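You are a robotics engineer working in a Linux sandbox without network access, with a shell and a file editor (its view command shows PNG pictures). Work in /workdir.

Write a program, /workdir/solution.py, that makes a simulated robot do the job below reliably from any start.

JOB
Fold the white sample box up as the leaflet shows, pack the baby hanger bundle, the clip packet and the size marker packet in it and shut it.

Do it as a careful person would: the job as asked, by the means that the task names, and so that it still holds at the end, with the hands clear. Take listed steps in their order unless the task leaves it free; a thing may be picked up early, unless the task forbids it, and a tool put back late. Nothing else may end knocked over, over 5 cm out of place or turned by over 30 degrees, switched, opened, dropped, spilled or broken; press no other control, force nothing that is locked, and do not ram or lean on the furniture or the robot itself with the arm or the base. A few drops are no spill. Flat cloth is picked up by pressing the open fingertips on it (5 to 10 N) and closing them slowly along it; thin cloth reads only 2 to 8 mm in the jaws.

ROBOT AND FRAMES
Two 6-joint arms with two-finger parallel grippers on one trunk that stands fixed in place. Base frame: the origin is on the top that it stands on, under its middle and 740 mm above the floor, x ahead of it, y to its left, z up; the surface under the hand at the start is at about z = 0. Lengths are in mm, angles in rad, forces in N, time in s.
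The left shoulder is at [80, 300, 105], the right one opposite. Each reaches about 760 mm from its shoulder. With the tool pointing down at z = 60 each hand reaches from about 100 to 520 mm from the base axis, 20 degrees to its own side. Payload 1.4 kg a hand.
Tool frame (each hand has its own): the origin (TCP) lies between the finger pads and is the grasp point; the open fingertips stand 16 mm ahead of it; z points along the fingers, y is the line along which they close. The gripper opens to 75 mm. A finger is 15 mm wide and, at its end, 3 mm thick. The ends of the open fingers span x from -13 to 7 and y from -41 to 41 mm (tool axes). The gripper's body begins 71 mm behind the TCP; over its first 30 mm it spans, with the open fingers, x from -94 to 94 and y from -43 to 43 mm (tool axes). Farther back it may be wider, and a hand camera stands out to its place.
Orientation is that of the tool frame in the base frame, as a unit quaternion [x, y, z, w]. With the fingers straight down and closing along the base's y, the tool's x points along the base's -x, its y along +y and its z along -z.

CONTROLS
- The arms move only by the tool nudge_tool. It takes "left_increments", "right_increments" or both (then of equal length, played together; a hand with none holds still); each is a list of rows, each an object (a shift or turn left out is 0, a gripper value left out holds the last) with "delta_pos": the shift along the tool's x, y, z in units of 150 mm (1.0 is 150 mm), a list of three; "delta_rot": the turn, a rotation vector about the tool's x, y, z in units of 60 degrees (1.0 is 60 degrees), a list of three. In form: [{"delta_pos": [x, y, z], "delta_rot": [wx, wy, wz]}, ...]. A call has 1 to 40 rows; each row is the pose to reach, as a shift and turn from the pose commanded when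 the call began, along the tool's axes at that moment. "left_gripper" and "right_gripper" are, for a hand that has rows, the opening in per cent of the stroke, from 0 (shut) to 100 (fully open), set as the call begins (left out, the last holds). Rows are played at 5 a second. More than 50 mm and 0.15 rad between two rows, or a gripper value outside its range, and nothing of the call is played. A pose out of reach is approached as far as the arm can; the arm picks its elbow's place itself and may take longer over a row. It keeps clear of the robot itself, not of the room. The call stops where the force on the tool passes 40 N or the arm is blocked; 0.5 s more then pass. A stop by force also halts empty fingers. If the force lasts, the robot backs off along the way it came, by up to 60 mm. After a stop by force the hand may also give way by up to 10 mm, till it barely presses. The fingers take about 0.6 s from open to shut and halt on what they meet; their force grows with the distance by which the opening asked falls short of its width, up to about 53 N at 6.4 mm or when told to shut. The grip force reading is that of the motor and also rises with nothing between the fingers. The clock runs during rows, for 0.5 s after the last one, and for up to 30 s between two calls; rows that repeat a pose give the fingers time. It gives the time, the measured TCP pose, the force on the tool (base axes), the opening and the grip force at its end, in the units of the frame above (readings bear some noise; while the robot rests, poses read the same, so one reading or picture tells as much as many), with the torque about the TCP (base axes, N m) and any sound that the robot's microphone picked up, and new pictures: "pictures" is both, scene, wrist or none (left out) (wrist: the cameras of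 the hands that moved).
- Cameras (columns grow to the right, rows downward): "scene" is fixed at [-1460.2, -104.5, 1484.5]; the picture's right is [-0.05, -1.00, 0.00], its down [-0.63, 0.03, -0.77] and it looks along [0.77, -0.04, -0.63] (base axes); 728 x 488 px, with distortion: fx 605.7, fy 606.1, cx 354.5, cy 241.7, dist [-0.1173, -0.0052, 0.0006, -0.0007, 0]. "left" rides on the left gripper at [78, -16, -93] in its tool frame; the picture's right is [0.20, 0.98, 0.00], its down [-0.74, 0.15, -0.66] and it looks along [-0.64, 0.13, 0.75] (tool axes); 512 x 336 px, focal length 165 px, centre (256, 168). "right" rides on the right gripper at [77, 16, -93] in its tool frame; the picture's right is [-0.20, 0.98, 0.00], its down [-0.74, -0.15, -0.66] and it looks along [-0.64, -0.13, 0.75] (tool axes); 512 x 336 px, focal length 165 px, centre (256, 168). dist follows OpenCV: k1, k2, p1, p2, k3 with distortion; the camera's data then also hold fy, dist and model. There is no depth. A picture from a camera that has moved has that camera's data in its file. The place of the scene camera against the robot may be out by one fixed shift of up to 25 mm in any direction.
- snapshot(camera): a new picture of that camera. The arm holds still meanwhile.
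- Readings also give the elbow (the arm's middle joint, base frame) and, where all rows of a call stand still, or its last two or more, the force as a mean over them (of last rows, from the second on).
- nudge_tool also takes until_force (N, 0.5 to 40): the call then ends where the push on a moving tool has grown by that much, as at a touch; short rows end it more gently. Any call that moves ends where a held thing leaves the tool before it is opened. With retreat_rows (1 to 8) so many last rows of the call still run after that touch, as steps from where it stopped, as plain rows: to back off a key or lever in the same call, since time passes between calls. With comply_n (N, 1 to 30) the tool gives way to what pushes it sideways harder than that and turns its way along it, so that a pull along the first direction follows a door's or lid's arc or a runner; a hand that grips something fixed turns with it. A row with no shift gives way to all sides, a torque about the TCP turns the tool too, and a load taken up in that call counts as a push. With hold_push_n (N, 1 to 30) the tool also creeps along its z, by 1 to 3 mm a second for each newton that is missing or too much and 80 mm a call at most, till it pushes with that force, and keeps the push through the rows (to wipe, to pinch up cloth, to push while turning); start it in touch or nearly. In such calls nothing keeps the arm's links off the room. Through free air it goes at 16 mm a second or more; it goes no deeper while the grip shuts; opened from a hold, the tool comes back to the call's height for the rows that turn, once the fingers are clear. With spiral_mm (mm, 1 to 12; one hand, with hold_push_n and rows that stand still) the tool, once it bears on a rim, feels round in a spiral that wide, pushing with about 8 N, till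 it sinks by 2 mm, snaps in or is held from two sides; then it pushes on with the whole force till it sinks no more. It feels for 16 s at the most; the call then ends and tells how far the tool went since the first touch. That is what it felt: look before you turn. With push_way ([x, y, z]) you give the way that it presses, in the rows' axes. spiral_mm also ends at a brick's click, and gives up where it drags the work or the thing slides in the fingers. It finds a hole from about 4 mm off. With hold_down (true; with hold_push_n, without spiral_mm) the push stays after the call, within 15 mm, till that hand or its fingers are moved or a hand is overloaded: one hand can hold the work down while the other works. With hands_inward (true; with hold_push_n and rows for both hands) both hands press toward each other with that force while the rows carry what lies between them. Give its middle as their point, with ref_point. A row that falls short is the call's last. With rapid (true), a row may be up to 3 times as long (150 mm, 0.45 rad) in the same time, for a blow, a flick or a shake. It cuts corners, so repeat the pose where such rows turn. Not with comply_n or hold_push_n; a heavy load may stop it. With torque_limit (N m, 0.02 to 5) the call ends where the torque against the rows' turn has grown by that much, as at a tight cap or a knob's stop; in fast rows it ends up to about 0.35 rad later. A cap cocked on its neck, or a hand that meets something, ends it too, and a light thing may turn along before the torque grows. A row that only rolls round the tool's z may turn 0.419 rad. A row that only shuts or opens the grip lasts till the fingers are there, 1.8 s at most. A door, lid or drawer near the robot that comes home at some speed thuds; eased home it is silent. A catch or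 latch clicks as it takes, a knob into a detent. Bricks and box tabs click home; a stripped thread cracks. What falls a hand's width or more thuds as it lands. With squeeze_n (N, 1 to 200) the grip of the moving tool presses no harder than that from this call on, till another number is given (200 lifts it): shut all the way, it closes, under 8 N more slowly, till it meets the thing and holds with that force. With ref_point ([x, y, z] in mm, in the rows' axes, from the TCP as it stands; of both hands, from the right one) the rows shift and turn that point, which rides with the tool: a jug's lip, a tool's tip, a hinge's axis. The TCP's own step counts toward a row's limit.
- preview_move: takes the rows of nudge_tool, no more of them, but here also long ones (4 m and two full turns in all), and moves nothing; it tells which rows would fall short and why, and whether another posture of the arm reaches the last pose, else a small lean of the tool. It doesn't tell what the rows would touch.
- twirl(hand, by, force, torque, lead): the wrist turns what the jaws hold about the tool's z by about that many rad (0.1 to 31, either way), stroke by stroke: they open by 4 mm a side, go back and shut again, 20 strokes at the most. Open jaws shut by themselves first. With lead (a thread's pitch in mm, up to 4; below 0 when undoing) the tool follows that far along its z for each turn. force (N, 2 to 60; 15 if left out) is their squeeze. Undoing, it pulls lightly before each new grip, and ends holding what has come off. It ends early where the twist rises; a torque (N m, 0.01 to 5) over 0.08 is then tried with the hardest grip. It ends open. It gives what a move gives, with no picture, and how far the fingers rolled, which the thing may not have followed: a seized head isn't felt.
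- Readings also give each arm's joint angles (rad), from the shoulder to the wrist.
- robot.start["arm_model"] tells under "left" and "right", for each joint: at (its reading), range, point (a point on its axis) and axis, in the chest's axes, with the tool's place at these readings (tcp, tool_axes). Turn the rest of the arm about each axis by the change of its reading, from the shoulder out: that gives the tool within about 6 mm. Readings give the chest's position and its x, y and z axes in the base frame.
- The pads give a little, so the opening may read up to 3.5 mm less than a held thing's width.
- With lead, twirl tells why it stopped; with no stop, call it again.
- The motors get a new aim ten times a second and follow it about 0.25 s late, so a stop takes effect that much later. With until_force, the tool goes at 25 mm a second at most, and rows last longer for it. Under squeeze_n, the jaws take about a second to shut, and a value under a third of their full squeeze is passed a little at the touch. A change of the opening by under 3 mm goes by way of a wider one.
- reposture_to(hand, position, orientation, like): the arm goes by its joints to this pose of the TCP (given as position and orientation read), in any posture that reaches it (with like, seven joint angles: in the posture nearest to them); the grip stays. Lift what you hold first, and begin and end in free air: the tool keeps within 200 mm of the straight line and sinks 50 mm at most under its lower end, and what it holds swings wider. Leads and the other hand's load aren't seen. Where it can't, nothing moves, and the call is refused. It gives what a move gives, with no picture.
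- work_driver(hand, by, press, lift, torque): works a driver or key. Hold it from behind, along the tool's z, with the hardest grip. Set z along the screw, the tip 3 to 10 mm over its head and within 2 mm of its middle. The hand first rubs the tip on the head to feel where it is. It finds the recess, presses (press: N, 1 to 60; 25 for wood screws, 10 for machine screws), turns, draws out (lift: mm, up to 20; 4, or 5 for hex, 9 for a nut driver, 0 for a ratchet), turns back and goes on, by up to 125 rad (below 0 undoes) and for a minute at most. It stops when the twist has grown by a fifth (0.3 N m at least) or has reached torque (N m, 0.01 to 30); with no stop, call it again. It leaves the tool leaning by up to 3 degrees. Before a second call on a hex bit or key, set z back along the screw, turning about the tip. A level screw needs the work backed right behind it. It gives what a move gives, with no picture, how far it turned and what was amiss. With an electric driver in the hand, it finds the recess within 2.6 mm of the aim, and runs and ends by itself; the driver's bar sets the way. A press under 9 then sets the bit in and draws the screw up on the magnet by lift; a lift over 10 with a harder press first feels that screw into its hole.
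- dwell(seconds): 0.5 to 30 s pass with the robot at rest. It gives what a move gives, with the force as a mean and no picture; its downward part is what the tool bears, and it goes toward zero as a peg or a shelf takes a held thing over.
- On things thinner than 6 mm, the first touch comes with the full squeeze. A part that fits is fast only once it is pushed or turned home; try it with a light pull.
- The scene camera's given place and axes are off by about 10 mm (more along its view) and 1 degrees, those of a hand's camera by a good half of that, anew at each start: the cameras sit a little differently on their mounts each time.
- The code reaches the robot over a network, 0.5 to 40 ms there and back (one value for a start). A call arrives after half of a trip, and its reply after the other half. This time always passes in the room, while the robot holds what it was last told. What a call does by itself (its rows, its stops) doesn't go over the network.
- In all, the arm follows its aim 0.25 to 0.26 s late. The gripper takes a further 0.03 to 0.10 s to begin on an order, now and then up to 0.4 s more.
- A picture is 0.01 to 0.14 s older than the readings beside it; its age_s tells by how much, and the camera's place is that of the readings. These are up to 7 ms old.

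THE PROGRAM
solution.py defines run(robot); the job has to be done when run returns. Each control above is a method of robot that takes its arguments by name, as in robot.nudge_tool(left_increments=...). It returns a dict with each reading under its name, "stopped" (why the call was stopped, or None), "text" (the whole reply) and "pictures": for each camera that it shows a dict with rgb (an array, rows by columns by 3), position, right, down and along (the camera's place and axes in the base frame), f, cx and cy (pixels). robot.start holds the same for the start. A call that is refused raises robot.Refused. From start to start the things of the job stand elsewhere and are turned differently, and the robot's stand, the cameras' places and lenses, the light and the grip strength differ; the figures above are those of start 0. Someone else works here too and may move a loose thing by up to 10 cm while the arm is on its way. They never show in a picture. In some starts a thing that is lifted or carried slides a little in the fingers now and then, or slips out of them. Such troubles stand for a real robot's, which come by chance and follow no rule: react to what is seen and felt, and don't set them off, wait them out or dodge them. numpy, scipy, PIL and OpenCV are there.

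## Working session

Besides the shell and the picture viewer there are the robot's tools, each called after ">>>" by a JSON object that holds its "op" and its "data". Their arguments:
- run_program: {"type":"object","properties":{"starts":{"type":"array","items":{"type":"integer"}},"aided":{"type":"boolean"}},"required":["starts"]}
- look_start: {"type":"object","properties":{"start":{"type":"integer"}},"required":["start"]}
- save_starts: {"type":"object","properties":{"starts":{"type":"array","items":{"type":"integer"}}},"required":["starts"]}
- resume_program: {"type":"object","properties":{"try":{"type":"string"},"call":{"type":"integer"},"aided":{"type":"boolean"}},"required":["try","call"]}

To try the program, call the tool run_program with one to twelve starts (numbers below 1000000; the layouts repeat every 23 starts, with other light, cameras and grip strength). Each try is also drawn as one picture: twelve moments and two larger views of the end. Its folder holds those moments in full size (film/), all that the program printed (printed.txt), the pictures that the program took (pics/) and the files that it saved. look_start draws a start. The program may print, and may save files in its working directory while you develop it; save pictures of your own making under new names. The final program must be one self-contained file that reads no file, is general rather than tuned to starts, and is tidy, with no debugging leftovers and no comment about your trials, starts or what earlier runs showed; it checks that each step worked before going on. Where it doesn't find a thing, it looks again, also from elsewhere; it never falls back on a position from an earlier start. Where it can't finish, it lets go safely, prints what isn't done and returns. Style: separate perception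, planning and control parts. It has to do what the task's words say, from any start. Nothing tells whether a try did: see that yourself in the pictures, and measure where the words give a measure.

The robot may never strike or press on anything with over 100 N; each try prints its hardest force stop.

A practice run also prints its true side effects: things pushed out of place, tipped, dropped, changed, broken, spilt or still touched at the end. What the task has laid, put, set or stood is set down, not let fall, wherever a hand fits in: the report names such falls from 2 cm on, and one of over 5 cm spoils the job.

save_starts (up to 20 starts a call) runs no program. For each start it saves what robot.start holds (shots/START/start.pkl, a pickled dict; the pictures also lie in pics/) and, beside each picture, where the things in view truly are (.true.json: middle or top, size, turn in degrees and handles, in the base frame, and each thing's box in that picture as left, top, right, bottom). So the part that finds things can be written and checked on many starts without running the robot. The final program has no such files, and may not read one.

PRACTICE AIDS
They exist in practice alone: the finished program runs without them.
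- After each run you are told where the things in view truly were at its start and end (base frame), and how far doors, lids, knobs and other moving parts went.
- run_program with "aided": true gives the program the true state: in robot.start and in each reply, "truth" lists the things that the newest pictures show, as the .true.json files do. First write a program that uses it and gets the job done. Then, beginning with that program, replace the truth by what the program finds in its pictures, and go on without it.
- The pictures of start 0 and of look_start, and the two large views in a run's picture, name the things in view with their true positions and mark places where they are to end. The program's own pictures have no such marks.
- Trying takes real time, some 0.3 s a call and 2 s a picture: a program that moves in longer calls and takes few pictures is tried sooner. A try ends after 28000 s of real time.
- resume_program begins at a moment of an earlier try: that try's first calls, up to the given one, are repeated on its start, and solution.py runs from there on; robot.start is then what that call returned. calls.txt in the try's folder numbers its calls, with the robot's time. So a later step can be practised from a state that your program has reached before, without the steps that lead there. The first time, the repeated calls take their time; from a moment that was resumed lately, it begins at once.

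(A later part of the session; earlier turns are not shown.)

```bash
cd /workdir && sed -n 1,400p src/c_planning.py
```

```text
# ======================================================================================
# Planning: clearance and free paths
# ======================================================================================

# Spheres (x, y, z, radius) round the gripper and round one finger, in tool axes.
BODY_SPHERES = np.array([(x, y, -88, 19) for x in (-76, -45, -14) for y in (-25, 25)]
                        + [(x, y, -77, 7) for x in (-88, -66, -44, -22, 0) for y in (-37, 37)]
                        + [(-45, 0, -115, 35), (-45, 0, -145, 35), (30, 0, -108, 20), (58, 0, -104, 20)], float)
CAMERA_SPHERE = {'left': (80, -16, -100, 24), 'right': (80, 16, -100, 24)}
FINGER_SPHERES = np.array([(2, 3, -15, 4), (-16, 3, -15, 4), (-34, 3, -15, 4), (-2, 8, -40, 8), (-28, 8, -40, 8),
                           (-54, 8, -40, 8), (-5, 12, -60, 12), (-38, 12, -60, 12), (-72, 12, -60, 12)], float)
POLE_SPHERES = np.array([(0, 0, 10, 55), (0, 0, 60, 40)] + [(-0.3 * z, 0, z, 32) for z in range(100, 600, 40)], float)
BASE_RADIUS = 42.0
ARM_MARGIN = np.array([0, 0, 0, 20.0])
JOINT_LEVERS = np.array([400.0, 380.0, 330.0, 200.0, 160.0, 90.0])
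# The middle four joints of postures with the hand drawn in: low, half up and high.
DRAWN_IN = np.radians([(-8, 110, 78, 0), (-25, 100, 80, 0), (-35, 85, 75, 0)])


def arm_spheres(hand, q, opening):
    """Centres and radii of spheres that cover an arm from its shoulder to near its fingertips."""
    points, axes, tool = chain(hand, q)
    fingers = FINGER_SPHERES + (0, opening / 2, 0, 0)
    on_tool = np.vstack([fingers, fingers * (1, -1, 1, 1), BODY_SPHERES, CAMERA_SPHERE[hand]])
    centres = [on_tool[:, :3] @ np.swapaxes(tool[..., :3, :3], -1, -2) + tool[..., None, :3, 3]]
    radii = [on_tool[:, 3]]
    shoulder, elbow, pitch, wrist = (points[..., k, None, :] for k in range(1, 5))
    forearm = elbow + 0.057 * (pitch - elbow) - 0.231 * np.cross(axes[..., 2, None, :], pitch - elbow)
    motor = wrist + 66 * axes[..., 4, None, :]
    for start, end, shares, radius in ((wrist, motor, (0, 0.5, 1), 38), (motor, pitch, (0.5, 1), 38),
                                       (pitch, forearm, (0.2, 0.4, 0.6, 0.8, 1), 34),
                                       (elbow, shoulder, (0, 0.2, 0.4, 0.6, 0.8), 38)):
        shares = np.array(shares, float)[:, None]
        centres.append(start * (1 - shares) + end * shares)
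        radii.append(np.full(len(shares), radius))
    return np.concatenate(centres, -2), np.concatenate(radii)


def segment_distance(points, start, end):
    way = end - start
    share = np.clip(((points - start) * way).sum(-1) / (way * way).sum(-1), 0, 1)
    return np.linalg.norm(points - start - share[..., None] * way, axis=-1)


def self_clearance(hand, q):
    """How far the hand stays outside the zone that the robot keeps free round its upper arm and base."""
    points, _, tool = chain(hand, q)
    marks = np.array([(*CAMERA_SPHERE[hand][:3], 72, 92), (-94, 0, -88, 124, 135), (0, 0, -88, 104, 115),
                      (0, 40, 0, 80, 92), (0, -40, 0, 80, 92)], float)
    places = marks[:, :3] @ np.swapaxes(tool[..., :3, :3], -1, -2) + tool[..., None, :3, 3]
    to_arm = segment_distance(places, points[..., None, 1, :], points[..., None, 2, :]) - marks[:, 3]
    to_base = segment_distance(places, ARM_BASE[hand] - 150 * Z, ARM_BASE[hand]) - marks[:, 4]
    return np.minimum(np.minimum(to_arm, to_base).min(-1), 3 * (156 - np.degrees(q[..., 2])))


def base_spheres(hand):
    return np.array([(*ARM_BASE[hand][:2], z, BASE_RADIUS) for z in (20, 60, 110)])


def standing_spheres(hand, q, opening):
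    centres, radii = arm_spheres(hand, q, opening)
    return np.c_[centres, radii]


def sphere_distance(points, spheres):
    distances = cdist(points.reshape(-1, 3), spheres[:, :3])
    distances -= spheres[:, 3]
    return distances.min(-1).reshape(points.shape[:-1])


def leaflet_distance(points, leaflet):
    if leaflet is None:
        return np.full(points.shape[:-1], 1e3)
    x, y, z = np.moveaxis((points - leaflet[:3, 3]) @ leaflet[:3, :3], -1, 0)
    face = z * sind(LEAFLET_LEAN) - (y + LEAFLET_DEPTH / 2) * cosd(LEAFLET_LEAN)
    return beyond(np.stack([np.abs(x) - LEAFLET_WIDTH / 2, np.maximum(face, y - LEAFLET_DEPTH / 2),
                            z - LEAFLET_HEIGHT], -1))


def box_distance(points, box, touched=()):
    nearest = np.full(points.shape[:-1], 1e3)
    for (name, panel), frame in zip(PANELS.items(), [] if box is None else box.frames()):
        if name not in touched:
            nearest = np.minimum(nearest, panel.distance(frame, points))
    return nearest


class World:
    """What is known of the things on the table and of the arms."""

    def __init__(self):
        self.box = self.leaflet = None
        self.items = {}
        self.errors = dict.fromkeys(HANDS, USUAL_ERRORS)
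        self.bodies = {}

    def distance(self, hand, points, box, touched=(), alone=False):
        """How far points of an arm are from the table, the leaflet, the box and the rest of the robot."""
        other = other_hand(hand)
        robot = np.vstack([POLE_SPHERES, base_spheres(other)] + ([] if alone else [self.bodies[other] + ARM_MARGIN]))
        return np.min([points[..., 2], sphere_distance(points, robot), leaflet_distance(points, self.leaflet),
                       box_distance(points, box, touched)], 0)

    def clearance(self, hand, q, opening, box, touched=(), alone=False):
        centres, radii = arm_spheres(hand, q, opening)
        return (self.distance(hand, centres, box, touched, alone) - radii).min(-1)

    def room(self, hand, q, opening, load=()):
        """The clearance for travel, which also counts the fingertips and the points of a load (tool axes)."""
        tool = tool_pose(hand, q)
        points = np.array([FINGERTIP + (0, side * (opening / 2 + 1.5), 0) for side in (-1, 0, 1)] + list(load))
        points = points @ np.swapaxes(tool[..., :3, :3], -1, -2) + tool[..., None, :3, 3]
        tips = np.minimum(self.distance(hand, points, self.box) - 5, points[..., 2] - ITEM_HEIGHT).min(-1)
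        if len(load):
            own = np.concatenate([segment_distance(points, *np.moveaxis(chain(hand, q)[0][..., None, 1:3, :], -2, 0)),
                                  sphere_distance(points, base_spheres(hand)) + 40], -1)
            tips = np.minimum(tips, own.min(-1) - 40)
        return np.min([tips, self.clearance(hand, q, opening, self.box), self_clearance(hand, q)], 0)

    def screens(self, hand=None, body=None):
        """Spheres round the parts of the robot that may stand in a picture; a hand's camera knows its own gripper."""
        bodies = self.bodies | ({hand: (self.bodies[hand] if body is None else body)[-10:]} if hand else {})
        return np.vstack([POLE_SPHERES, *map(base_spheres, HANDS), *bodies.values()])

    def item_points(self, name, place=None):
        return apply(self.items[name] if place is None else place, outline_points(ITEMS[name].shape))

    def ground_room(self, points, without=()):
        """How far points (in rows) stay from the leaflet, the trunk and the things on the table."""
        room = np.minimum(leaflet_distance(points, self.leaflet), sphere_distance(points, POLE_SPHERES[:2]))
        for name in set(self.items) - set(without):
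            room = np.minimum(room, sphere_distance(points, np.insert(self.item_points(name), 3, 4.0, 1)))
        return room.min(-1)


def joint_line(hand, postures, shift_a_row=36.0, turn_a_row=7.0):
    """Rows along straight lines in joint space."""
    rows = []
    for a, b in zip(postures, postures[1:]):
        tools = tool_pose(hand, np.linspace(a, b, 7))
        steps = np.array([gap(A, B) for A, B in zip(tools, tools[1:])]).max(0) * 6
        count = int(max(steps[0] / shift_a_row, steps[1] / turn_a_row, np.degrees(np.abs(b - a).max()) / 9)) + 1
        rows += list(np.linspace(a, b, count + 1)[1:])
    return np.array(rows)


def find_path(room, start, goal, wanted):
    """Postures from start to goal between which room(postures) stays large: a roadmap that is checked lazily."""
    ends = np.array([start, goal])
    at_ends = room(ends) - 2

    def free(q):
        away = np.linalg.norm((q[:, None] - ends) * JOINT_LEVERS, axis=-1)
        return room(q) >= np.minimum((at_ends + 0.1 * away).min(1), wanted)

    def leg_free(a, b):
        return free(np.linspace(a, b, int(np.linalg.norm((b - a) * JOINT_LEVERS) / 12) + 3)).all()

    if leg_free(start, goal):
        return [start, goal]
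    random = np.random.default_rng(0)
    for count in (250, 800, 2000):
        shares = random.choice([0, 0, 0.2, 0.4, 0.6, 0.8, 1, 1], (count, 1))
        nodes = start * (1 - shares) + goal * shares
        drawn_in = DRAWN_IN[random.choice(len(DRAWN_IN), count)]
        nodes[:, 1:5] += random.choice([0, 0.3, 0.6, 1], (count, 1)) * (drawn_in - nodes[:, 1:5])
        nodes += random.choice([10, 25, 50, 90], (count, 1)) / JOINT_LEVERS * random.normal(size=(count, 6))
        nodes = np.clip(nodes, JOINT_LOW + 0.08, JOINT_HIGH - 0.08)
        nodes = np.vstack([ends, nodes[free(nodes)]])
        tree = KDTree(nodes * JOINT_LEVERS)
        lengths, near = (each[:, 1:] for each in tree.query(tree.data, min(25, len(nodes))))
        graph = csr_matrix(((lengths * (1 + lengths / 400)).ravel(), near.ravel(), near.shape[1] * np.arange(len(nodes) + 1)))
        graph.resize(len(nodes), len(nodes))
        graph, good = graph.maximum(graph.T), set()
        for _ in range(60):
            before, route = dijkstra(graph, indices=1, return_predecessors=True)[1], [0]
            while before[route[-1]] >= 0:
                route.append(before[route[-1]])
            if route[-1] != 1:
                break
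            for a, b in set(zip(route, route[1:])) - good:
                if leg_free(nodes[a], nodes[b]):
                    good.add((a, b))
                else:
                    graph[a, b] = graph[b, a] = np.inf
            if good.issuperset(zip(route, route[1:])):
                path = [start]
                while len(route) > 1:
                    far = next(k for k in range(len(route) - 1, 0, -1) if k == 1 or leg_free(path[-1], nodes[route[k]]))
                    route = route[far:]
                    path.append(nodes[route[0]])
                return path
    return None


def free_path(world, hand, start, goal, opening, load=()):
    for wanted in (18.0, 6.0):
        path = find_path(lambda q: world.room(hand, q, opening, load), start, goal, wanted)
        if path:
            return joint_line(hand, path)
    raise Failure(f'no free path for the {hand} arm')


# ======================================================================================
# Planning: where to look from
# ======================================================================================

def pan_posture(hand, bearing):
    """A posture close to the arm's base from which its camera looks out over the table."""
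    return joints_for(hand, flat_pose(*ARM_BASE[hand][:2], bearing) @ shift(250, 0, 140) @ DOWN)


def rest_posture(hand):
    return pan_posture(hand, 10 if hand == 'left' else -75)


def view_postures(world, view, focus, start, distances, count):
    """Free postures, near ones first, from which a hand's camera has a point in its picture."""
    azimuth, elevation, distance, roll, nod, side = np.random.default_rng(count).uniform(
        (0, 30, distances[0], -180, -28, -22), (360, 88, distances[1], 180, 4, 22), (6000, 6)).T
    axes = Rotation.from_euler('ZX', np.c_[azimuth, -90 - elevation], degrees=True)
    cameras = np.tile(np.eye(4), (len(azimuth), 1, 1))
    cameras[:, :3, 3] = focus - distance[:, None] * axes.apply(Z)
    cameras[:, :3, :3] = (axes * Rotation.from_euler('ZXY', np.c_[roll, nod, side], degrees=True)).as_matrix()
    postures = joints_for(view.hand, cameras @ inverse(view.mount))
    postures = postures[joint_margin(postures) > 9]
    centres, radii = arm_spheres(view.hand, postures, STROKE)
    apart = (sphere_distance(centres, world.bodies[other_hand(view.hand)]) - radii)[:, :-3].min(-1)
    spare = np.minimum(world.room(view.hand, postures, STROKE) - 25, (apart - 70) / 2)
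    postures = postures[spare > (0 if (spare > 0).sum() > 5 else -15)]
    if not len(postures):
        raise Failure(f'the {view.hand} hand cannot look there')
    order = np.argsort(travel_cost(postures, start))
    return postures[np.r_[order[:count // 2], order[count // 2::max(1, len(order) * 2 // count)]][:count]]


def steep_view(world, view, focus, start):
    """The posture from which a hand's camera tells best where a point on the table lies."""
    postures = view_postures(world, view, focus, start, (150, 450), 80)
    offsets = (tool_pose(view.hand, postures) @ view.mount)[:, :3, 3] - focus
    return postures[np.argmin((offsets ** 2).sum(1) / offsets[:, 2] / 200 + 0.5 * travel_cost(postures, start))]


def travel_cost(postures, start):
    return np.linalg.norm((postures - start) * JOINT_LEVERS, axis=-1) / 400


def view_gains(world, view, unknowns, postures):
    """For each posture: the information about the unknowns that a picture from there should give."""
    readings = postures - joint_errors(view.hand, postures, world.errors[view.hand])
    return np.array([unknowns.gain(view.imagined(read, world.screens(view.hand, standing_spheres(view.hand, q, STROKE))),
                                   world.leaflet) for q, read in zip(postures, readings)])


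def view_costs(postures, start, taken, travel_weight):
    """Far postures take time, and those near one already taken tell little that is new."""
    return travel_weight * travel_cost(postures, start) + sum(np.exp(-(travel_cost(postures, q) / 0.3) ** 2) for q in taken)


def best_view(information, gains, measures, costs):
    """The view that leaves the least doubt in some measures (rows of factors of the unknowns), for its cost."""
    doubts = np.einsum('ij,njk,ik->n', measures, np.linalg.inv(information + gains), measures)
    return np.argmin(np.log(doubts) + costs)


def tip_measures(view, postures, box):
    """How the place of the fingertips on the box, at some postures, depends on its place and the hand's errors."""
    rows = []
    for q in postures:
        errors = view.imagined(q, None).error_screws(np.eye(4)) * (np.arange(18) // 6 != 1)[:, None]
        motions = np.vstack([-frame_screws(box.place)[[3, 4, 2]], errors])
        rows.append((np.cross(motions[:, :3], apply(tool_pose(view.hand, q), FINGERTIP)) + motions[:, 3:]).T)
    return np.vstack(rows)


# ======================================================================================
# Planning: choosing among ways to do an action
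# ======================================================================================

POOR = 6.0


class Key(NamedTuple):
    """A pose that an action passes, the box at that time, the panels it may touch and its push (force, point)."""
    tool: np.ndarray
    opening: float
    box: Box
    touched: tuple = ()
    push: tuple = (np.zeros(3), FINGERTIP)


class Choice:
    """The options for one action of a hand; keys(option) gives the poses that it passes."""

    def __init__(self, hand, options, keys, dislike=lambda option: 0.0):
        self.hand, self.options = hand, list(options)
        table = [keys(option) for option in self.options]
        self.keys = table[0]
        self.tools = np.array([[key.tool for key in row] for row in table])
        self.pushes = np.array([[key.push for key in row] for row in table])
        self.dislikes = np.array([dislike(option) for option in self.options])

    def key_costs(self, world, motion=np.eye(4), alone=False):
        """For each option and key: a cost for being near to joint limits and to obstacles, with all moved."""
        postures = joints_for(self.hand, inverse(base_error(self.hand, world.errors[self.hand])) @ motion @ self.tools)
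        costs = np.where(joint_margin(postures) < -3, 1000.0, 0.0)
        for k, key in enumerate(self.keys):
            open_options = np.flatnonzero(costs[:, :k + 1].max(1) < 1000)
            q, (forces, points) = postures[open_options, k], np.moveaxis(self.pushes[open_options, k], 1, 0)
            commands = (q - joint_errors(self.hand, q, world.errors[self.hand])
                        + joint_give(self.hand, q, forces @ motion[:3, :3].T, points))
            clearance = world.clearance(self.hand, q, key.opening, key.box.moved(motion @ key.box.place), key.touched, alone)
            shares = np.array([(joint_margin(commands) - 1) / 12, clearance / 16, self_clearance(self.hand, commands) / 20])
            costs[open_options, k] = (np.maximum(0, 1 - shares) ** 2 + 4 * (shares < 0)).sum(0)
        return costs

    def best(self, world, motion=np.eye(4), alone=False):
        costs = self.key_costs(world, motion, alone).sum(1) + self.dislikes
        return costs.min(), self.options[costs.argmin()]


def work_place(along, across, yaw):
    """A place in the strip of table that runs out from the trunk, past the right arm."""
    return turn(Z, -43) @ flat_pose(along, across, yaw + 43)


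def base_room(points):
    """How far the raised ones among some points of the box stay from the right arm's base."""
    return np.min(sphere_distance(points, base_spheres('right')), where=points[:, 2] > 12, initial=1e3)


def box_room(world, box, place, without=()):
    points = apply(place, outline_points(box.shape(), 20.0))
    return min(world.ground_room(points, without), base_room(points))


def lifting_cost(world, box, name):
    """How hard it is to lift a side where the box lies."""
    swept = np.vstack([apply(box.place, outline_points(box.folded({name: angle}).shape())) for angle in (20, 45, 70, 100, 130)])
    return stroke_choice(box, name).best(world)[0] + max(0.0, 20 - base_room(swept))


def choose_place(world, box, wanted, actions, without=()):
    """Where the box should lie for some actions: where it lies if that will do, else near the wanted place."""
    choices = actions(box.moved(np.eye(4)))

    def cost(place):
        room = box_room(world, box, place, without)
        return sum(choice.best(world, place, alone=True)[0] for choice in choices) + max(0.0, 25 - room) / 5

    steps = [shift(x=20), shift(x=-20), shift(y=25), shift(y=-25), turn(Z, 7), turn(Z, -7)]
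    best, least = wanted, cost(wanted)
    for _ in range(4):
        if least < 1.0:
            break
        costs = [cost(best @ step) + 0.3 for step in steps]
        if min(costs) >= least:
            break
        best, least = best @ steps[np.argmin(costs)], min(costs) - 0.3
    return box.place if cost(box.place) < least + 1.0 else best


def box_route(world, box, goal, without=()):
    """Places along which the box can slide to a goal without meeting anything, bent aside if need be."""
    start, routes = box.place, []
    turning = wrap(yaw_of(goal) - yaw_of(start))
    shares = np.linspace(0, 1, int(max(gap(start, goal)[0] / 50, abs(turning) / 12)) + 3)
    enough = min(12.0, box_room(world, box, start, without), box_room(world, box, goal, without))
    for change in [turning] + [turning - 360 * np.sign(turning)] * int(abs(turning) > 120):
        for bend in (0, -20, 20, -40, 40, -60, 60):
            middles = (start[:3, 3] + shares[:, None] * (goal - start)[:3, 3]
                       + np.minimum(1, 2 * np.sin(np.pi * shares))[:, None] * work_place(0, bend, 0)[:3, 3])
            route = [flat_pose(*middle[:2], yaw_of(start) + change * share) for middle, share in zip(middles, shares)]
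            room = min(box_room(world, box, place, without) for place in route)
            routes.append((max(0.0, enough - room) + abs(bend) / 20 + abs(change) / 100, route))
    return min(routes, key=lambda each: each[0])[1][1:]


# ======================================================================================
# Planning: how the hand meets the box
# ======================================================================================

PALM = np.array([-90.0, 0.0, -71.0])
PRESS = 20.0
LEANS = (-30, -15, 0, 15, 30)
GRIP_PLACES = ({name: (-55, -28, 0, 28, 55) for name in SIDES + ('tuck',)} | {name: (-22, 0, 22) for name in WINGS}
               | {name: (-30, -15, 0, 15, 30) for name in FRONT})


class Style(NamedTuple):
    """How the jaws stand across a crease: how far along it, leaning along it, and which finger is the inner one."""
    along: float
    lean: float
    flip: int

    def tool(self, frame, y, z, tilt=0.0, opening=0.0):
        """The tool with its inner fingertip at (y, z) of a crease frame, tilted inward."""
        return (frame @ shift(self.along, y, z) @ turn(X, tilt) @ shift(y=opening / 2) @ turn(Y, self.lean)
```

```bash
cd /workdir && sed -n 400,780p src/c_planning.py
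```

```text
        return (frame @ shift(self.along, y, z) @ turn(X, tilt) @ shift(y=opening / 2) @ turn(Y, self.lean)
                @ turn(Z, 180 * self.flip) @ DOWN @ shift(*-FINGERTIP))

    def stroking(self, crease, tilt, opening, y=-3.0):
        """The tool with its inner fingertip on the card beside a crease."""
        return self.tool(crease, y, CARD / 2, tilt, opening)

    def holding(self, crease, angle, radius, lead=0.0):
        """The tool in line with a panel, its fingertips at a distance from the crease."""
        return self.tool(crease @ turn(X, angle - 90), -CARD / 2, radius, lead, CARD)

    def inner(self, opening):
        return FINGERTIP + (0, (1 if self.flip else -1) * opening / 2, 0)

    def pressing(self, force, opening):
        return -force * Z, self.inner(opening)

    def dislike(self):
        return 0.01 * abs(self.lean) + 0.002 * abs(self.along)


def styles(name, leans=LEANS):
    return [Style(*each) for each in itertools.product(GRIP_PLACES[name], leans, (0, 1))]


def reaching(hand, point, pitch, roll=0.0):
    """The tool with its fingertips at a point, pitched outward from the arm's base."""
    bearing = np.degrees(np.arctan2(*(point - ARM_BASE[hand])[1::-1]))
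    return shift(*point) @ turn(Z, bearing) @ turn(Y, -pitch) @ turn(Z, roll) @ DOWN @ shift(*-FINGERTIP)


def unrolled(box, name):
    """The box as it is once a fingertip presses by a panel's crease: the narrow wall top then lies flat."""
    if name != 'inner wall':
        return box
    return box.folded({'wall top': 0.0, name: box.angles['wall top'] + box.angles[name]})


def stroke_choice(box, name):
    """One fingertip presses beside the crease, the other takes the panel's edge, and the hand rolls inward."""
    crease, length = box.crease(name), PANELS[name].length
    touched = FRONT if name in FRONT else (name,)
    return Choice('right', styles(name, (-10, 0, 10) if name in FRONT else LEANS), lambda style: [
        Key(style.stroking(crease, -3, 70), 70, box, touched, style.pressing(PRESS, 70)),
        *[Key(style.stroking(crease, tilt, length, 0), length, box, touched, style.pressing(PRESS, length)) for tilt in (30, 60)],
        Key(style.holding(crease, 90, length + 15), 50, box, touched)], Style.dislike)


SIDE_OVER, SIDE_GRIP = 147.0, 30.0


def side_choice(box, name):
    crease = box.crease(name)
    return Choice('right', styles(name), lambda style: [
        Key(style.holding(crease, 72, 80), 44, box, (name,)), Key(style.holding(crease, 72, SIDE_GRIP), 44, box, (name,)),
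        Key(style.holding(crease, SIDE_OVER, SIDE_GRIP, 4), 3, box.folded({name: SIDE_OVER}), (name,))], Style.dislike)


WING_OVER, WING_GRIP, WING_TILT = 162.0, 34.0, 46.0
WING_OPENING = (WING_GRIP * sind(WING_OVER) - 1.5 * cosd(WING_OVER) - 1.5) / sind(WING_TILT) - 3


def wing_pressed(style, crease):
    """The inner fingertip stands on the lid, and the outer one holds the wing nearly flat above it."""
    y, z = apply(turn(X, WING_OVER), (0, WING_GRIP, -1.5))[1:]
    return style.tool(crease, y - WING_OPENING * cosd(WING_TILT), z - WING_OPENING * sind(WING_TILT), WING_TILT, WING_OPENING)


def wing_choice(box, name):
    crease = box.crease(name)
    return Choice('right', styles(name), lambda style: [
        Key(style.holding(crease, 72, 72), 44, box, (name,)), Key(style.holding(crease, 72, WING_GRIP), 44, box, (name,)),
        Key(wing_pressed(style, crease), WING_OPENING, box, (name,))], Style.dislike)


EAR_OVER = 150.0


class EarWay(NamedTuple):
    """The hand takes an ear from above, askew if the wrist needs that, and turns it as far as end."""
    lean: float
    flip: int
    askew: float
    end: float

    def tool(self, box, name, angle, depth=30.0, askew=0.0):
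        crease = box.crease(name)
        up = np.sign(crease[2, 0])
        style = Style(up * (27 - depth), up * self.lean, self.flip)
        slant_outward = style.holding(crease, 0, 30)[:3, 0] @ crease[:3, 1] < 0
        return style.holding(crease, angle, 30 if slant_outward else 46, askew)


def ear_rest(most):
    return 0.63 * most - 10


def ear_choice(box, name):
    now, touched = box.angles[name], (name, PANELS[name].parent)
    ends = [end for end in (EAR_OVER, 125, 110, 95, 80) if ear_rest(end) > now + 10 or end == EAR_OVER]
    ways = [EarWay(*each) for each in itertools.product((60, 75, 90, 105, 120), (0, 1), (0, 12, 24), ends)]
    return Choice('right', ways, lambda way: [
        Key(way.tool(box, name, now, -12, way.askew), 50, box, touched),
        Key(way.tool(box, name, now, 30, way.askew), 50, box, touched),
        Key(way.tool(box, name, (now + way.askew + way.end) / 2), 3, box, touched),
        Key(way.tool(box, name, way.end + 2), 3, box, touched),
        Key(way.tool(box, name, max(ear_rest(way.end), now + way.askew), -12), 20, box, touched)],
        lambda way: 0.02 * (abs(way.lean - 90) + way.askew + EAR_OVER - way.end) + 0.5 * (way.end < EAR_OVER))


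def ears_choices(box, names):
    """An ear may take two grips, so both where it starts and where it is half folded must be in reach."""
    return [ear_choice(each, name) for name in names for each in (box, box.folded({name: 40.0}))]


PIN_SPOTS, PIN_FORCE = [(50, 240), (0, 240), (80, 280), (30, 300), (50, 350)], 24.0


def pin_choice(box):
    """The left hand presses on the flat lid, so that the box stays where it is."""
    def keys(option):
        tool = reaching('left', apply(box.place, (*option[0], CARD)), option[1])
        return [Key(shift(z=30) @ tool, 0, box), Key(tool, 0, box, (), (-PIN_FORCE * Z, FINGERTIP))]
    return Choice('left', itertools.product(PIN_SPOTS, (0, 15, 25, 35)), keys,
                  lambda option: 0.005 * option[1] + 0.1 * PIN_SPOTS.index(option[0]))


def behind_inner_wall(box):
    """Where the inner fingertip is, from the front wall's crease, when the outer one just clears the inner wall."""
    edge = apply(inverse(box.crease('front wall')) @ box.panel('inner wall'), (0, PANELS['inner wall'].length, 0))
    return max(25.0, edge[1] + 12 - STROKE)


def break_choice(box):
    """As a stroke, for the front wall: the outer finger takes it behind the upright inner wall."""
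    crease = box.crease('front wall')
    return Choice('right', styles('front wall', (-10, 0, 10)), lambda style: [
        Key(style.tool(crease, behind_inner_wall(box), 70, 0, 75), 75, box, FRONT),
        *[Key(style.stroking(crease, tilt, width), width, box, FRONT, style.pressing(PRESS + 1, width))
          for tilt, width in ((0, 75), (25, 68), (42, 68))]],
        Style.dislike)


def holding_front(style, box, front, total, radius=24.0):
    """The tool on the inner wall, with the front wall at one angle and the inner wall's slope at another."""
    crease = box.folded({'front wall': front}).crease('inner wall')
    return style.holding(crease, total - front - box.angles['wall top'], radius)


def front_raising(box):
    return np.linspace((box.angles['front wall'], max(95.0, sum(box.angles[name] for name in FRONT))), (90, 142), 6)


def front_choice(box):
    steps = front_raising(box)
    return Choice('right', styles('front wall', (-10, 0, 10)), lambda style: [
        Key(holding_front(style, box, *steps[0], 62), 55, box, FRONT),
        *[Key(holding_front(style, box, *step), 3, box, FRONT) for step in steps[::2]],
        Key(holding_front(style, box, *steps[-1]), 3, box, FRONT),
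        Key(holding_front(style, box, 48, 112, 62), 24, box, FRONT)], Style.dislike)


ROLL_OPENING = 50.0


def rolling_tools(style, box):
    """The inner fingertip pushes the inner wall over; the first pose is just short of it."""
    crease, angles = box.crease('front wall'), np.array([box.angles[name] for name in FRONT])
    steps = [(*angles, 17, 0, 18)]
    steps += [(front, angles[1] + k / 2, min(angles[2] + 4 * k, 78), 17 + k, -k, 1.5)
              for k, front in enumerate(np.linspace(angles[0], 90, 6)[1:], 1)]
    steps += [(90, 12, 78, 25, -5, 1.5), (90, 13, 93, 28, -5, 1.5), (90, 15, 105, 31, -5, 1.5)]
    tools = []
    for *state, along, tilt, off in steps:
        point = apply(inverse(crease) @ box.folded(dict(zip(FRONT, state))).panel('inner wall'), (0, along, -off))
        tools.append(style.tool(crease, point[1] + 3 * max(0.0, sind(sum(state))), point[2], tilt, ROLL_OPENING))
    return tools


def straddling(style, box, opening, height, palm=0.0):
    """The outer finger against the front wall; with palm = 1 the hand leans so that its body meets the wall's top."""
    side = -1 if style.flip else 1
    leaned = Style(-side * 35 * palm, style.lean + palm * (side * 24 - style.lean), style.flip)
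    return leaned.tool(box.crease('front wall'), 1.5 - opening, height, 0, opening)


def roll_choice(box):
    return Choice('right', [Style(0, lean, flip) for lean in (-10, 0, 10) for flip in (0, 1)], lambda style: [
        *[Key(tool, ROLL_OPENING, box, FRONT) for tool in rolling_tools(style, box)[::4]],
        Key(straddling(style, box, 10, 27), 10, box, FRONT),
        Key(straddling(style, box, 10, 18, 1), 10, box, FRONT + FRONT_EARS + SIDES, (-32 * Z, PALM))], Style.dislike)


def sides_choices(box):
    upright = box.folded(dict.fromkeys(SIDES, 86.0))
    return ([stroke_choice(box, name) for name in SIDES if box.angles[name] < 45]
            + [side_choice(upright, name) for name in SIDES])


def front_choices(box):
    """The actions that make the front of the box, each with the box as it will be by then."""
    creased = box.folded({'inner wall': 60.0, 'wall top': 8.0})
    eared = creased.folded(dict.fromkeys(FRONT_EARS, 84.0))
    return [stroke_choice(box, 'inner wall'), *ears_choices(creased, FRONT_EARS), break_choice(eared),
            front_choice(eared.folded({'front wall': 20.0})), roll_choice(eared.folded({'front wall': 47.0}))]


def wall_tool(style, box, name, radius=34.0):
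    if name == 'front wall':
        return style.tool(box.crease(name), -8.3, radius, 0, 10)
    return style.holding(box.crease(name), max(box.angles[name], 72.0), radius)


def wall_choice(box, name, later):
    """The hand takes a wall and follows it through later states of the box."""
    touched = FRONT + FRONT_EARS if name == 'front wall' else (name,)
    return Choice('right', styles(name, (-45, *LEANS, 45)), lambda style: [
        Key(wall_tool(style, box, name, 78), 36, box, touched),
        *[Key(wall_tool(style, each, name, radius), 24, each, touched) for each in [box] + later for radius in (34, 70)]],
        Style.dislike)


def plan_carry(world, box, route):
    """The wall, the style and the part of a route through which one grip can slide the box."""
    plans = []
    for name in SIDES:
        if box.angles[name] > 45:
            choice = wall_choice(box, name, [box.moved(place) for place in route])
            costs = np.maximum.accumulate(choice.key_costs(world), 1)[:, 4::2] + choice.dislikes[:, None]
            costs += 3.0 * np.arange(len(route))[::-1] ** 0.5
            option, last = np.unravel_index(costs.argmin(), costs.shape)
            plans.append((costs.min(), name, choice.options[option], route[:last + 1]))
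    if not plans or min(plans)[0] >= 1000:
        raise Failure('no wall of the box can be gripped')
    return min(plans)[1:]


TIP_ANGLE = 88.0


def tip_choice(box):
    return wall_choice(box, 'front wall', [box.tipped(TIP_ANGLE / 2), box.tipped(TIP_ANGLE)])


# ======================================================================================
# Planning: shutting the lid
# ======================================================================================

# How far the lid has swung when the right hand lets go of the front wall, when it takes the lid over from the left,
# while it bends the tuck, and when the tuck's edge is inside.
SWING_FREE, SWING_OVER, SWING_BEND, SWING_IN = 118.0, 136.0, 152.0, 167.0
TUCK_BENT = 112.0


class LidWay(NamedTuple):
    """The left fingertips on the tuck's outer face, pointing forward over the box and ever more downward."""
    along: float
    yaw: float
    roll: float
    pitches: tuple

    def tool(self, box, swing, off=0.0):
        point = apply(box.swung(swing).panel('tuck'), (self.along, 18, -CARD / 2 - off))
        pitch = np.interp(swing, (30, SWING_OVER), self.pitches)
        return (pose(box.place[:3, :3], point) @ turn(Z, self.yaw) @ turn(X, pitch - 90) @ turn(Z, self.roll - 90)
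                @ DOWN @ shift(*-FINGERTIP))


def lid_swings(box):
    return np.linspace(box.swing + 5, SWING_FREE, max(2, int((SWING_FREE - box.swing) / 12) + 1))


def lid_choice(box):
    ways = itertools.product((35, 55), (0, -15), (-100, -70, 70, 100), itertools.product((15, 30, 45), (30, 40, 50)))
    return Choice('left', [LidWay(*each) for each in ways], lambda way: [
        Key(way.tool(box, box.swing, 24), 0, box),
        *[Key(way.tool(box, swing), 0, box.swung(swing)) for swing in np.linspace(box.swing, SWING_OVER, 5)]])


def anchor_tools(style, box):
    """The right hand on the front wall while the lid comes over, and its way out from under the lid."""
    above = wall_tool(style, box, 'front wall', 74)
    return [wall_tool(style, box, 'front wall'), above, shift(*-105 * box.place[:3, 1]) @ above]


def anchor_choice(box):
    touched, late = FRONT + FRONT_EARS, box.swung(SWING_FREE)
    return Choice('right', styles('front wall', (-45, *LEANS, 45)), lambda style: [
        Key(wall_tool(style, box, 'front wall', 84), 36, box, touched),
        *[Key(tool, 28, late, touched) for tool in anchor_tools(style, box)]], Style.dislike)


def corner_grip(style, box, wider=0.0, off=0.0):
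    """The tool and its opening with one fingertip on the lid and one on the tuck, astride their crease."""
    frame = box.crease('front wall')
    lid, tuck = (inverse(frame) @ box.panel(name) for name in ('lid', 'tuck'))
    inner = apply(lid, (0, PANELS['lid'].length - 33, -CARD / 2))
    way = apply(tuck, (0, 26, -CARD / 2)) - inner
    opening = min(STROKE, np.linalg.norm(way) + wider)
    return style.tool(frame, *(inner - off * lid[:3, 2])[1:], np.degrees(np.arctan2(way[2], way[1])), opening), opening


def corner_choice(box):
    over, bent = box.swung(SWING_OVER), box.folded({'tuck': TUCK_BENT})
    steps = [(over, 20, 22), (over, 20), (bent.swung(SWING_BEND),), (bent.swung(SWING_IN),)]
    return Choice('right', [Style(*each) for each in itertools.product((20, 40, 60), LEANS, (0, 1))], lambda style: [
        Key(*corner_grip(style, *step), step[0]) for step in steps], Style.dislike)


def closing_choices(box):
    return [anchor_choice(box), lid_choice(box), corner_choice(box)]


# ======================================================================================
# Planning: the things to pack
# ======================================================================================

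PACKED = {'baby hanger bundle': [flat_pose(0, 21, 0)],
          'clip packet': [flat_pose(56, -27, yaw) for yaw in (90, -90)],
          'size marker packet': [flat_pose(-56, -27, yaw) for yaw in (90, -90)]}
HOVER = 80.0


def item_tool(style, name, place, height=2.5):
    return style.tool(place @ shift(y=ITEMS[name].grip_y), 0, height)


def item_opening(name):
    return min(STROKE, ITEMS[name].width + 28)


def transfer_choice(world, hand, name, start, targets, dislikes=None):
    """The hand takes a thing at one place and sets it down at one of the targets, with the same grip."""
    dislikes = np.zeros(len(targets)) if dislikes is None else dislikes
    grips = [Style(0, lean, flip) for lean in (-38, -25, -12, 0, 12, 25) for flip in (0, 1)]
    grips = [style._replace(lean=-style.lean) if style.flip else style for style in grips]
    width = ITEMS[name].width
    return Choice(hand, itertools.product(grips, range(len(targets))), lambda option: [
        Key(item_tool(option[0], name, place, height), opening, world.box)
        for place, opening in ((start, item_opening(name)), (targets[option[1]], width + 10))
        for height in (HOVER, 2.5)], lambda option: option[0].dislike() + dislikes[option[1]])


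def parking_places(world, sights, name, boxes, centre):
    """A spot for a thing, in several turns: on bare table, in the right hand's reach, and clear of the other
    things and of the given boxes, each with its margin."""
    radius = np.linalg.norm(outline_points(ITEMS[name].shape)[:, :2], axis=1).max()
    disc = np.array([(r * cosd(a), r * sind(a), 1.0) for r in (radius / 2, radius) for a in range(0, 360, 30)])
    middles = centre[:3, 3] + np.array([(x, y, 0) for x in range(-240, 241, 15) for y in range(-240, 241, 15)])
    points = middles[:, None] + disc
    room = np.min([world.ground_room(points, [name]) - 25, leaflet_distance(points, world.leaflet).min(1) - 50]
                  + [sphere_distance(points, base_spheres(hand)).min(1) - 80 for hand in HANDS]
                  + [box_distance(points, box).min(1) - margin for box, margin in boxes], 0)
    costs = (np.linalg.norm(middles - centre[:3, 3], axis=1) / 100 + np.maximum(0, 15 - room) / 5
             + np.maximum(0, np.linalg.norm((middles - ARM_BASE['right'])[:, :2], axis=1) - 430) / 20
             + 4 * (1 - table_share(sights, points * (1, 1, 0))))
    return [flat_pose(*middles[costs.argmin(), :2], yaw) for yaw in range(0, 360, 30)]


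def drag_choice(world, hand, name):
    """The shut fingers press on a thing that is too far to be gripped and draw it nearer."""
    start, points = world.items[name], world.item_points(name)
    top = apply(start, (0, ITEMS[name].grip_y, ITEM_HEIGHT))
    inward = unit((ARM_BASE[hand] - top) * (1, 1, 0))
    ways = [length * apply(turn(Z, angle), inward) for length in (40, 80, 120, 160, 200) for angle in (0, 20, -20, 40, -40)]

    def dislike(option):
        swept = points + np.linspace(0.3, 1, 5)[:, None, None] * option[0]
        room = min(world.ground_room(swept, [name]).min(), box_distance(swept, world.box).min())
        left = np.linalg.norm((top + option[0] - ARM_BASE[hand])[:2])
        return 1000 * (room < 10) + max(0.0, 50 - room) / 15 + max(0.0, left - 470) / 25 + 0.01 * (option[1] + abs(option[2]))

    return Choice(hand, itertools.product(ways, (15, 30, 42, 55, 65), (0, 80, -80)), lambda option: [
        Key(reaching(hand, top + step, *option[1:]), 0, world.box) for step in (45 * Z, 0 * Z, option[0])], dislike)
```

```bash
cd /workdir && cat src/d_control.py src/e_looking.py
```

```text
# ======================================================================================
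# Control
# ======================================================================================

FRICTION_BAND = np.radians([0.35, 0.9, 0.95, 0.85, 0.75, 0.75])
MOST_TRIM = np.radians(1.5)
ROW_SHIFT, ROW_TURN, ROW_GIVE, ROWS_A_SECOND, ROWS_A_CALL = 45.0, 8.0, 20.0, 5, 40
WRIST_LAG = 0.085
FULL_SQUEEZE = 200


class Stopped(Failure):
    """The robot ended a move at a jolt, or because something slid out from between the fingers."""


class Rig:
    """The link to the robot: it sends rows, and keeps the readings of both arms."""

    def __init__(self, robot, world):
        self.robot, self.world, self.clicks = robot, world, 0
        self.arms = {hand: Arm(self, hand) for hand in HANDS}
        self.wait(0.5)
        self.restart()

    def take(self, reply):
        for hand, arm in self.arms.items():
            arm.update(reply)
            self.world.bodies[hand] = standing_spheres(hand, arm.joints, arm.opening)
        self.clicks += sum(line.count('click') for line in reply['text'].splitlines() if 'heard' in line)
        return reply

    def restart(self):
        for arm in self.arms.values():
            arm.restart()

    def wait(self, seconds):
        self.take(self.robot.dwell(seconds=seconds))

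    def view(self, camera):
        """A picture, taken once the soft arm has come to rest."""
        self.wait(0.5)
        picture = self.robot.snapshot(camera=camera)['pictures'][camera]
        if camera not in HANDS:
            return View(picture, self.world.screens())
        arm = self.arms[camera]
        return View(picture, self.world.screens(camera), camera, arm.read, arm.opening)

    def nudge(self, rows, **options):
        """Play commanded poses, a list for each hand that moves."""
        for hand, poses in rows.items():
            steps = inverse(self.arms[hand].command) @ np.array(poses)
            turns = np.degrees(rotation_vector(steps[:, :3, :3])) / 60
            options[f'{hand}_increments'] = [{'delta_pos': (step[:3, 3] / 150).tolist(), 'delta_rot': turned.tolist()}
                                             for step, turned in zip(steps, turns)]
        try:
            reply = self.take(self.robot.nudge_tool(**options))
        except self.robot.Refused as refusal:
            raise Failure(f'a move was refused: {refusal}')
        for hand, poses in rows.items():
            self.arms[hand].command = poses[-1]
        if reply['stopped']:
            self.restart()
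        return reply

    def send(self, rows, **options):
        """Play any number of rows. A stop, or a row that falls short by much, is a Failure."""
        count = max(map(len, rows.values()))
        rows = {hand: poses + poses[-1:] * (count - len(poses)) for hand, poses in rows.items()}
        for first in range(0, count, ROWS_A_CALL):
            reply = self.nudge({hand: poses[first:first + ROWS_A_CALL] for hand, poses in rows.items()}, **options)
            if reply['stopped']:
                raise Stopped(f'a move was {reply["stopped"]}')
            for distance, angle in re.findall(r'short by ([\d.]+) mm and ([\d.]+) rad', reply['text']):
                if float(distance) > 3 or float(angle) > 0.07:
                    self.recover_commands(rows)
                    raise Failure('a move fell short')

    def recover_commands(self, hands):
        """After a row that fell short the commanded pose is unknown; any stop makes it the measured one."""
        for way in (-1, 1, -1, 1):
            if self.nudge({hand: [self.arms[hand].command @ shift(z=12 * way)] for hand in hands}, until_force=0.5)['stopped']:
                break
        self.restart()


class Arm:
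    """One arm, commanded in true poses: the errors of its readings, its friction and its give are made up for."""

    def __init__(self, rig, hand):
        self.rig, self.hand, self.trim = rig, hand, np.zeros(6)
        self.read = self.opening = self.force = self.moment = None
        self.goal = self.lead = self.give = self.command = None

    def update(self, reply):
        hand = self.hand
        rotation = Rotation.from_quat(reply[f'{hand}_orientation']).as_matrix()
        self.read = joints_for(hand, pose(rotation, reply[f'{hand}_position']))
        self.opening = reply[f'{hand}_grip_width']
        self.force, self.moment = np.array(reply[f'{hand}_ft_force']), np.array(reply[f'{hand}_moment'])

    def restart(self):
        """Take it that the arm is commanded to where it stands."""
        self.goal, self.lead, self.give = self.joints, np.zeros(6), np.zeros(6)
        self.command = tool_pose(self.hand, self.read)

    @property
    def errors(self):
        return self.rig.world.errors[self.hand]

    @property
    def joints(self):
        return self.read + joint_errors(self.hand, self.read, self.errors)

    @property
    def tool(self):
        return base_error(self.hand, self.errors) @ tool_pose(self.hand, self.joints)

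    @property
    def aim(self):
        return base_error(self.hand, self.errors) @ tool_pose(self.hand, self.goal)

    @property
    def pushing(self):
        return self.give.any()

    def postures(self, poses):
        postures = joints_for(self.hand, inverse(base_error(self.hand, self.errors)) @ np.asarray(poses))
        if np.isnan(postures).any():
            raise Failure(f'the {self.hand} hand cannot reach where it is needed')
        return postures

    def line(self, poses, speed=120.0, spin=35.0):
        """Joint angles, one set a row, along straight lines through the poses; the sluggish wrist is sent ahead."""
        rows, last = [], self.aim
        for target in np.reshape(poses, (-1, 4, 4)):
            distance, angle = gap(last, target)
            count = max(1, int(np.ceil(ROWS_A_SECOND * max(distance / speed, angle / spin) - 1e-6)))
            rows += [between(last, target, (k + 1) / count) for k in range(count)]
            last = target
        path = self.postures(rows)
        path[:-1, 3:] += WRIST_LAG * ROWS_A_SECOND * np.diff(path[:, 3:], axis=0)
        return path

    def commands(self, path, push=None):
        """Commanded poses for a joint path. Push, a force and the point of the tool that exerts it, changes by steps."""
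        rows, path = [], list(path)
        while path:
            q = path.pop(0)
            wanted = np.zeros(6) if push is None else joint_give(self.hand, q, *push)
            change = gap(*tool_pose(self.hand, q + np.array([self.give, wanted])))[0]
            self.give = wanted if change <= ROW_GIVE else self.give + (wanted - self.give) * ROW_GIVE / change
            if change > ROW_GIVE and not path:
                path = [q]
            self.goal, self.lead = q, np.clip(self.lead + 3 * (q - self.goal), -FRICTION_BAND, FRICTION_BAND)
            reading = q - joint_errors(self.hand, q, self.errors) + self.trim + self.lead + self.give
            target = tool_pose(self.hand, np.clip(reading, JOINT_LOW + 0.015, JOINT_HIGH - 0.015))
            last = rows[-1] if rows else self.command
            distance, angle = gap(last, target)
            count = int(max(distance / ROW_SHIFT, angle / ROW_TURN)) + 1
            rows += [between(last, target, (i + 1) / count) for i in range(count)]
        return rows

    def play(self, path, opening=None, squeeze=FULL_SQUEEZE, push=None, hold=0):
        """Run along a joint path and stand for hold more rows; the jaws move as it begins."""
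        rows, options = self.commands(path, push), {}
        if opening is not None:
            options = {f'{self.hand}_gripper': float(np.clip(100 * opening / STROKE, 0, 100)), 'squeeze_n': squeeze}
        self.rig.send({self.hand: rows + rows[-1:] * hold}, **options)

    def move(self, poses, speed=120.0, spin=35.0, **options):
        self.play(self.line(poses, speed, spin), **options)

    def stay(self, **options):
        self.play([self.goal], **options)

    def travel(self, goal, opening=None, load=()):
        """Go through free air to a pose or a posture, and note for the next moves how far off the arm comes to rest."""
        goal = self.postures(goal) if goal.ndim == 2 else goal
        widest = max(self.opening, opening or 0)
        self.play(free_path(self.rig.world, self.hand, self.goal, goal, widest, load), opening, hold=1)
        self.trim = np.clip(self.trim + 0.7 * (self.goal - self.joints), -MOST_TRIM, MOST_TRIM)

    def land(self, target, way):
        """Set the fingertips down gently. They stay where they first touch, so a miss along a way is made good in the air."""
        offset = np.zeros(3)
        for attempt in range(3):
            if attempt:
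                self.move([shift(z=12) @ self.aim, shift(*offset + 9 * Z) @ target], speed=60)
            self.move([shift(*offset + height * Z) @ target for height in (5, -3)], speed=40)
            miss = (apply(self.tool, FINGERTIP) - apply(target, FINGERTIP)) @ way
            if abs(miss) < 2.2:
                break
            offset -= 0.8 * miss * way

    def lacking(self, target, point, ways):
        """The added force, along some ways, that should bring a point of the tool to where a pose has it."""
        ways, miss = np.array(ways), apply(target, point) - apply(self.tool, point)
        return ways.T @ np.linalg.solve(ways @ compliance(self.hand, self.joints, point) @ ways.T, ways @ miss)

    def follow(self, target, force, limit, point=FINGERTIP, ways=(X, Y, Z), **options):
        """Move to a pose against a load. Gives the force that would have made the point of the tool arrive."""
        self.move(target, push=(force, point), **options)
        force = force + self.lacking(target, point, ways)
        return force * min(1.0, limit / max(np.linalg.norm(force), 1e-6))


# ======================================================================================
# Looking: from where, and what follows from it
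# ======================================================================================

PAN_BEARINGS = {'right': (-75, -35, 5, 45), 'left': (-70, -30, 10)}
CALIBRATION_VIEWS = {'right': (10, (130, 330)), 'left': (6, (200, 520))}


class Eyes:
    """Takes pictures from chosen places and keeps the world up to date."""

    def __init__(self, rig):
        self.rig, self.world, self.arms = rig, rig.world, rig.arms
        self.surveyed = []

    def pan(self, hand, spread=0):
        """Views all round from near the arm's base, starting with the nearest."""
        arm, views = self.arms[hand], []
        bearings = np.array(PAN_BEARINGS[hand]) + spread
        for bearing in bearings[::1 if np.degrees(arm.joints[0]) < bearings.mean() else -1]:
            arm.travel(pan_posture(hand, bearing), STROKE)
            views.append(self.rig.view(hand))
        return views

    def survey(self):
        """Find the blank and the leaflet, and learn from the blank's outline how far each arm's readings are off."""
        world, views = self.world, []
        for spread in (0, -18, 12):
            views += self.pan('right', spread)
            fit = find_blank(views, world.errors, work_place(480, -80, 0))
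            if fit.agreement() > 0.5:
                break
        else:
            raise Failure('the flat box is not to be seen')
        world.box, world.errors = fit.box, fit.errors
        self.surveyed = views + self.pan('left') + [self.rig.view('scene')]
        world.leaflet = find_leaflet(self.surveyed, world.errors, world.box, work_place(470, 285, -43), 140)
        for hand in ('right', 'left'):
            self.calibrate(hand)
            self.arms[hand].travel(rest_posture(hand))
        world.leaflet = find_leaflet(self.surveyed, world.errors, world.box, world.leaflet, 0)

    def calibrate(self, hand):
        """Look at the flat box from the postures that tell most about a hand's errors; the right hand places the box."""
        world, arm, (count, distances) = self.world, self.arms[hand], CALIBRATION_VIEWS[hand]
        views = [view for view in self.surveyed if view.hand == hand]

        def unknowns():
            return Unknowns(world.box, world.errors, (), 30.0 if hand == 'right' else 0.3, views)

        def fitted(reaches):
            fit = Fit(unknowns(), views, world.leaflet, reaches)
            world.box, world.errors = fit.box, fit.errors
            return fit

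        postures = view_postures(world, views[0], apply(world.box.place, (0, 60, 0)), arm.joints, distances, 90)
        gains = view_gains(world, views[0], unknowns(), postures)
        measures, taken = tip_measures(views[0], postures, world.box), []
        for _ in range(2):
            information, chosen = fitted((18, 10, 4)).information, []
            for _ in range(count // 2):
                chosen.append(best_view(information, gains, measures, view_costs(postures, arm.joints, taken, 0.03)))
                information = information + gains[chosen[-1]]
                taken.append(postures[chosen[-1]])
            while chosen:
                arm.travel(postures[chosen.pop(travel_cost(postures[chosen], arm.joints).argmin())], STROKE)
                views.append(self.rig.view(hand))
                self.surveyed.append(views[-1])
        if fitted((12, 6, 3, 2, 2)).agreement() < 0.5:
            raise Failure(f'the pictures of the {hand} hand do not agree on where the box is')

    def read(self, views, spans):
        """Fit the box to some views; where they do not show it as expected, search round that place."""
        world = self.world
        fit = read_box(views, world.errors, world.box, world.leaflet, spans)
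        if fit.agreement() < 0.5:
            sights = [card_sight(view, world.errors, placed_shape(world.leaflet, LEAFLET)) for view in views]
            place = search_place(sights, world.box.shape(), world.box.place, 130, 35, 14, 3)[0]
            other = read_box(views, world.errors, world.box.moved(place), world.leaflet, spans)
            return max(fit, other, key=Fit.agreement)
        return fit

    def look(self, spans=None, hand='right'):
        """Measure the box's place and the creases in spans, from as many places as that takes."""
        world, arm, spans = self.world, self.arms[hand], spans or {}
        wanted = {'x': 1.0, 'y': 1.0, 'yaw': 0.4} | dict.fromkeys(spans, 2.5)
        views, taken = [self.rig.view(hand)], [arm.joints]
        for more in range(3, -1, -1):
            fit = self.read(views, spans)
            sure = all(fit.doubt[name] < most for name, most in wanted.items())
            surprise = max([abs(fit.box.angles[name] - world.box.angles[name]) for name in spans], default=-1)
            if not more or (sure and fit.agreement() > 0.55 and len(views) > (surprise >= 0) + (surprise > 20)):
                break
            box = fit.box if fit.agreement() > 0.4 else world.box
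            unknowns = Unknowns(box, world.errors, fit.creases)
            focus = np.mean([box.crease(name)[:3, 3] for name in spans] + [box.place[:3, 3]], 0)
            postures = view_postures(world, views[0], focus, arm.joints, (140, 300), 24 + more)
            measures = np.diag([1 / wanted.get(name, 1e3) for name in unknowns.names])
            gains = view_gains(world, views[0], unknowns, postures)
            taken.append(postures[best_view(fit.information, gains, measures, view_costs(postures, arm.joints, taken, 0.5))])
            arm.travel(taken[-1])
            views.append(self.rig.view(hand))
        if fit.agreement() < 0.4:
            raise Failure('the box is not to be seen')
        world.box = fit.box

    def glance(self, hand):
        """Make sure, just before touching the box, that it still lies where it was seen."""
        world = self.world
        fit = read_box([self.rig.view(hand)], world.errors, world.box, world.leaflet, {}, 6.0)
        distance, angle = gap(fit.box.place, world.box.place)
        if fit.weights.sum() > 40 and (fit.agreement() < 0.35 or distance > 7 or angle > 3):
            raise Failure('the box is not where it was')

    def spot(self, name, views, hidden_by=()):
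        """Note where some views show a thing. Tells whether any does."""
        sights = [item_sight(view, self.world.errors, name, hidden_by) for view in views]
        spots = [(size * (1 if sight.view.hand else 0.3), index, place)
                 for index, sight in enumerate(sights) for size, place in item_spots(sight, name)]
        for _, index, guess in sorted(spots, key=lambda spot: -spot[0])[:4]:
            place = find_item(sights[index], name, guess, 30)
            if place is not None:
                self.world.items[name] = place
                return True
        return False

    def search(self, name):
        """Look all round for a thing."""
        self.world.items.pop(name, None)
        for spread in (0, 20, -20):
            for hand in HANDS:
                if self.spot(name, self.pan(hand, spread)):
                    return
            if self.spot(name, [self.rig.view('scene')]):
                return
        raise Failure(f'the {name} is not to be seen')

    def check(self, hand, name):
        """Measure a thing's place from just above where it was seen."""
        world, view = self.world, self.rig.view(hand)
        sight = item_sight(view, world.errors, name, placed_shape(world.box.place, world.box.shape()[1:]))
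        place = find_item(sight, name, world.items[name], 25)
        if place is not None:
            world.items[name] = place
        elif not self.spot(name, [view]):
            self.search(name)

    def inspect(self, hand, name):
        """Measure a thing's place from as near and as steep as a hand's camera gets."""
        arm, camera = self.arms[hand], next(view for view in self.surveyed if view.hand == hand)
        arm.travel(steep_view(self.world, camera, self.world.items[name][:3, 3], arm.joints), STROKE)
        self.check(hand, name)
```

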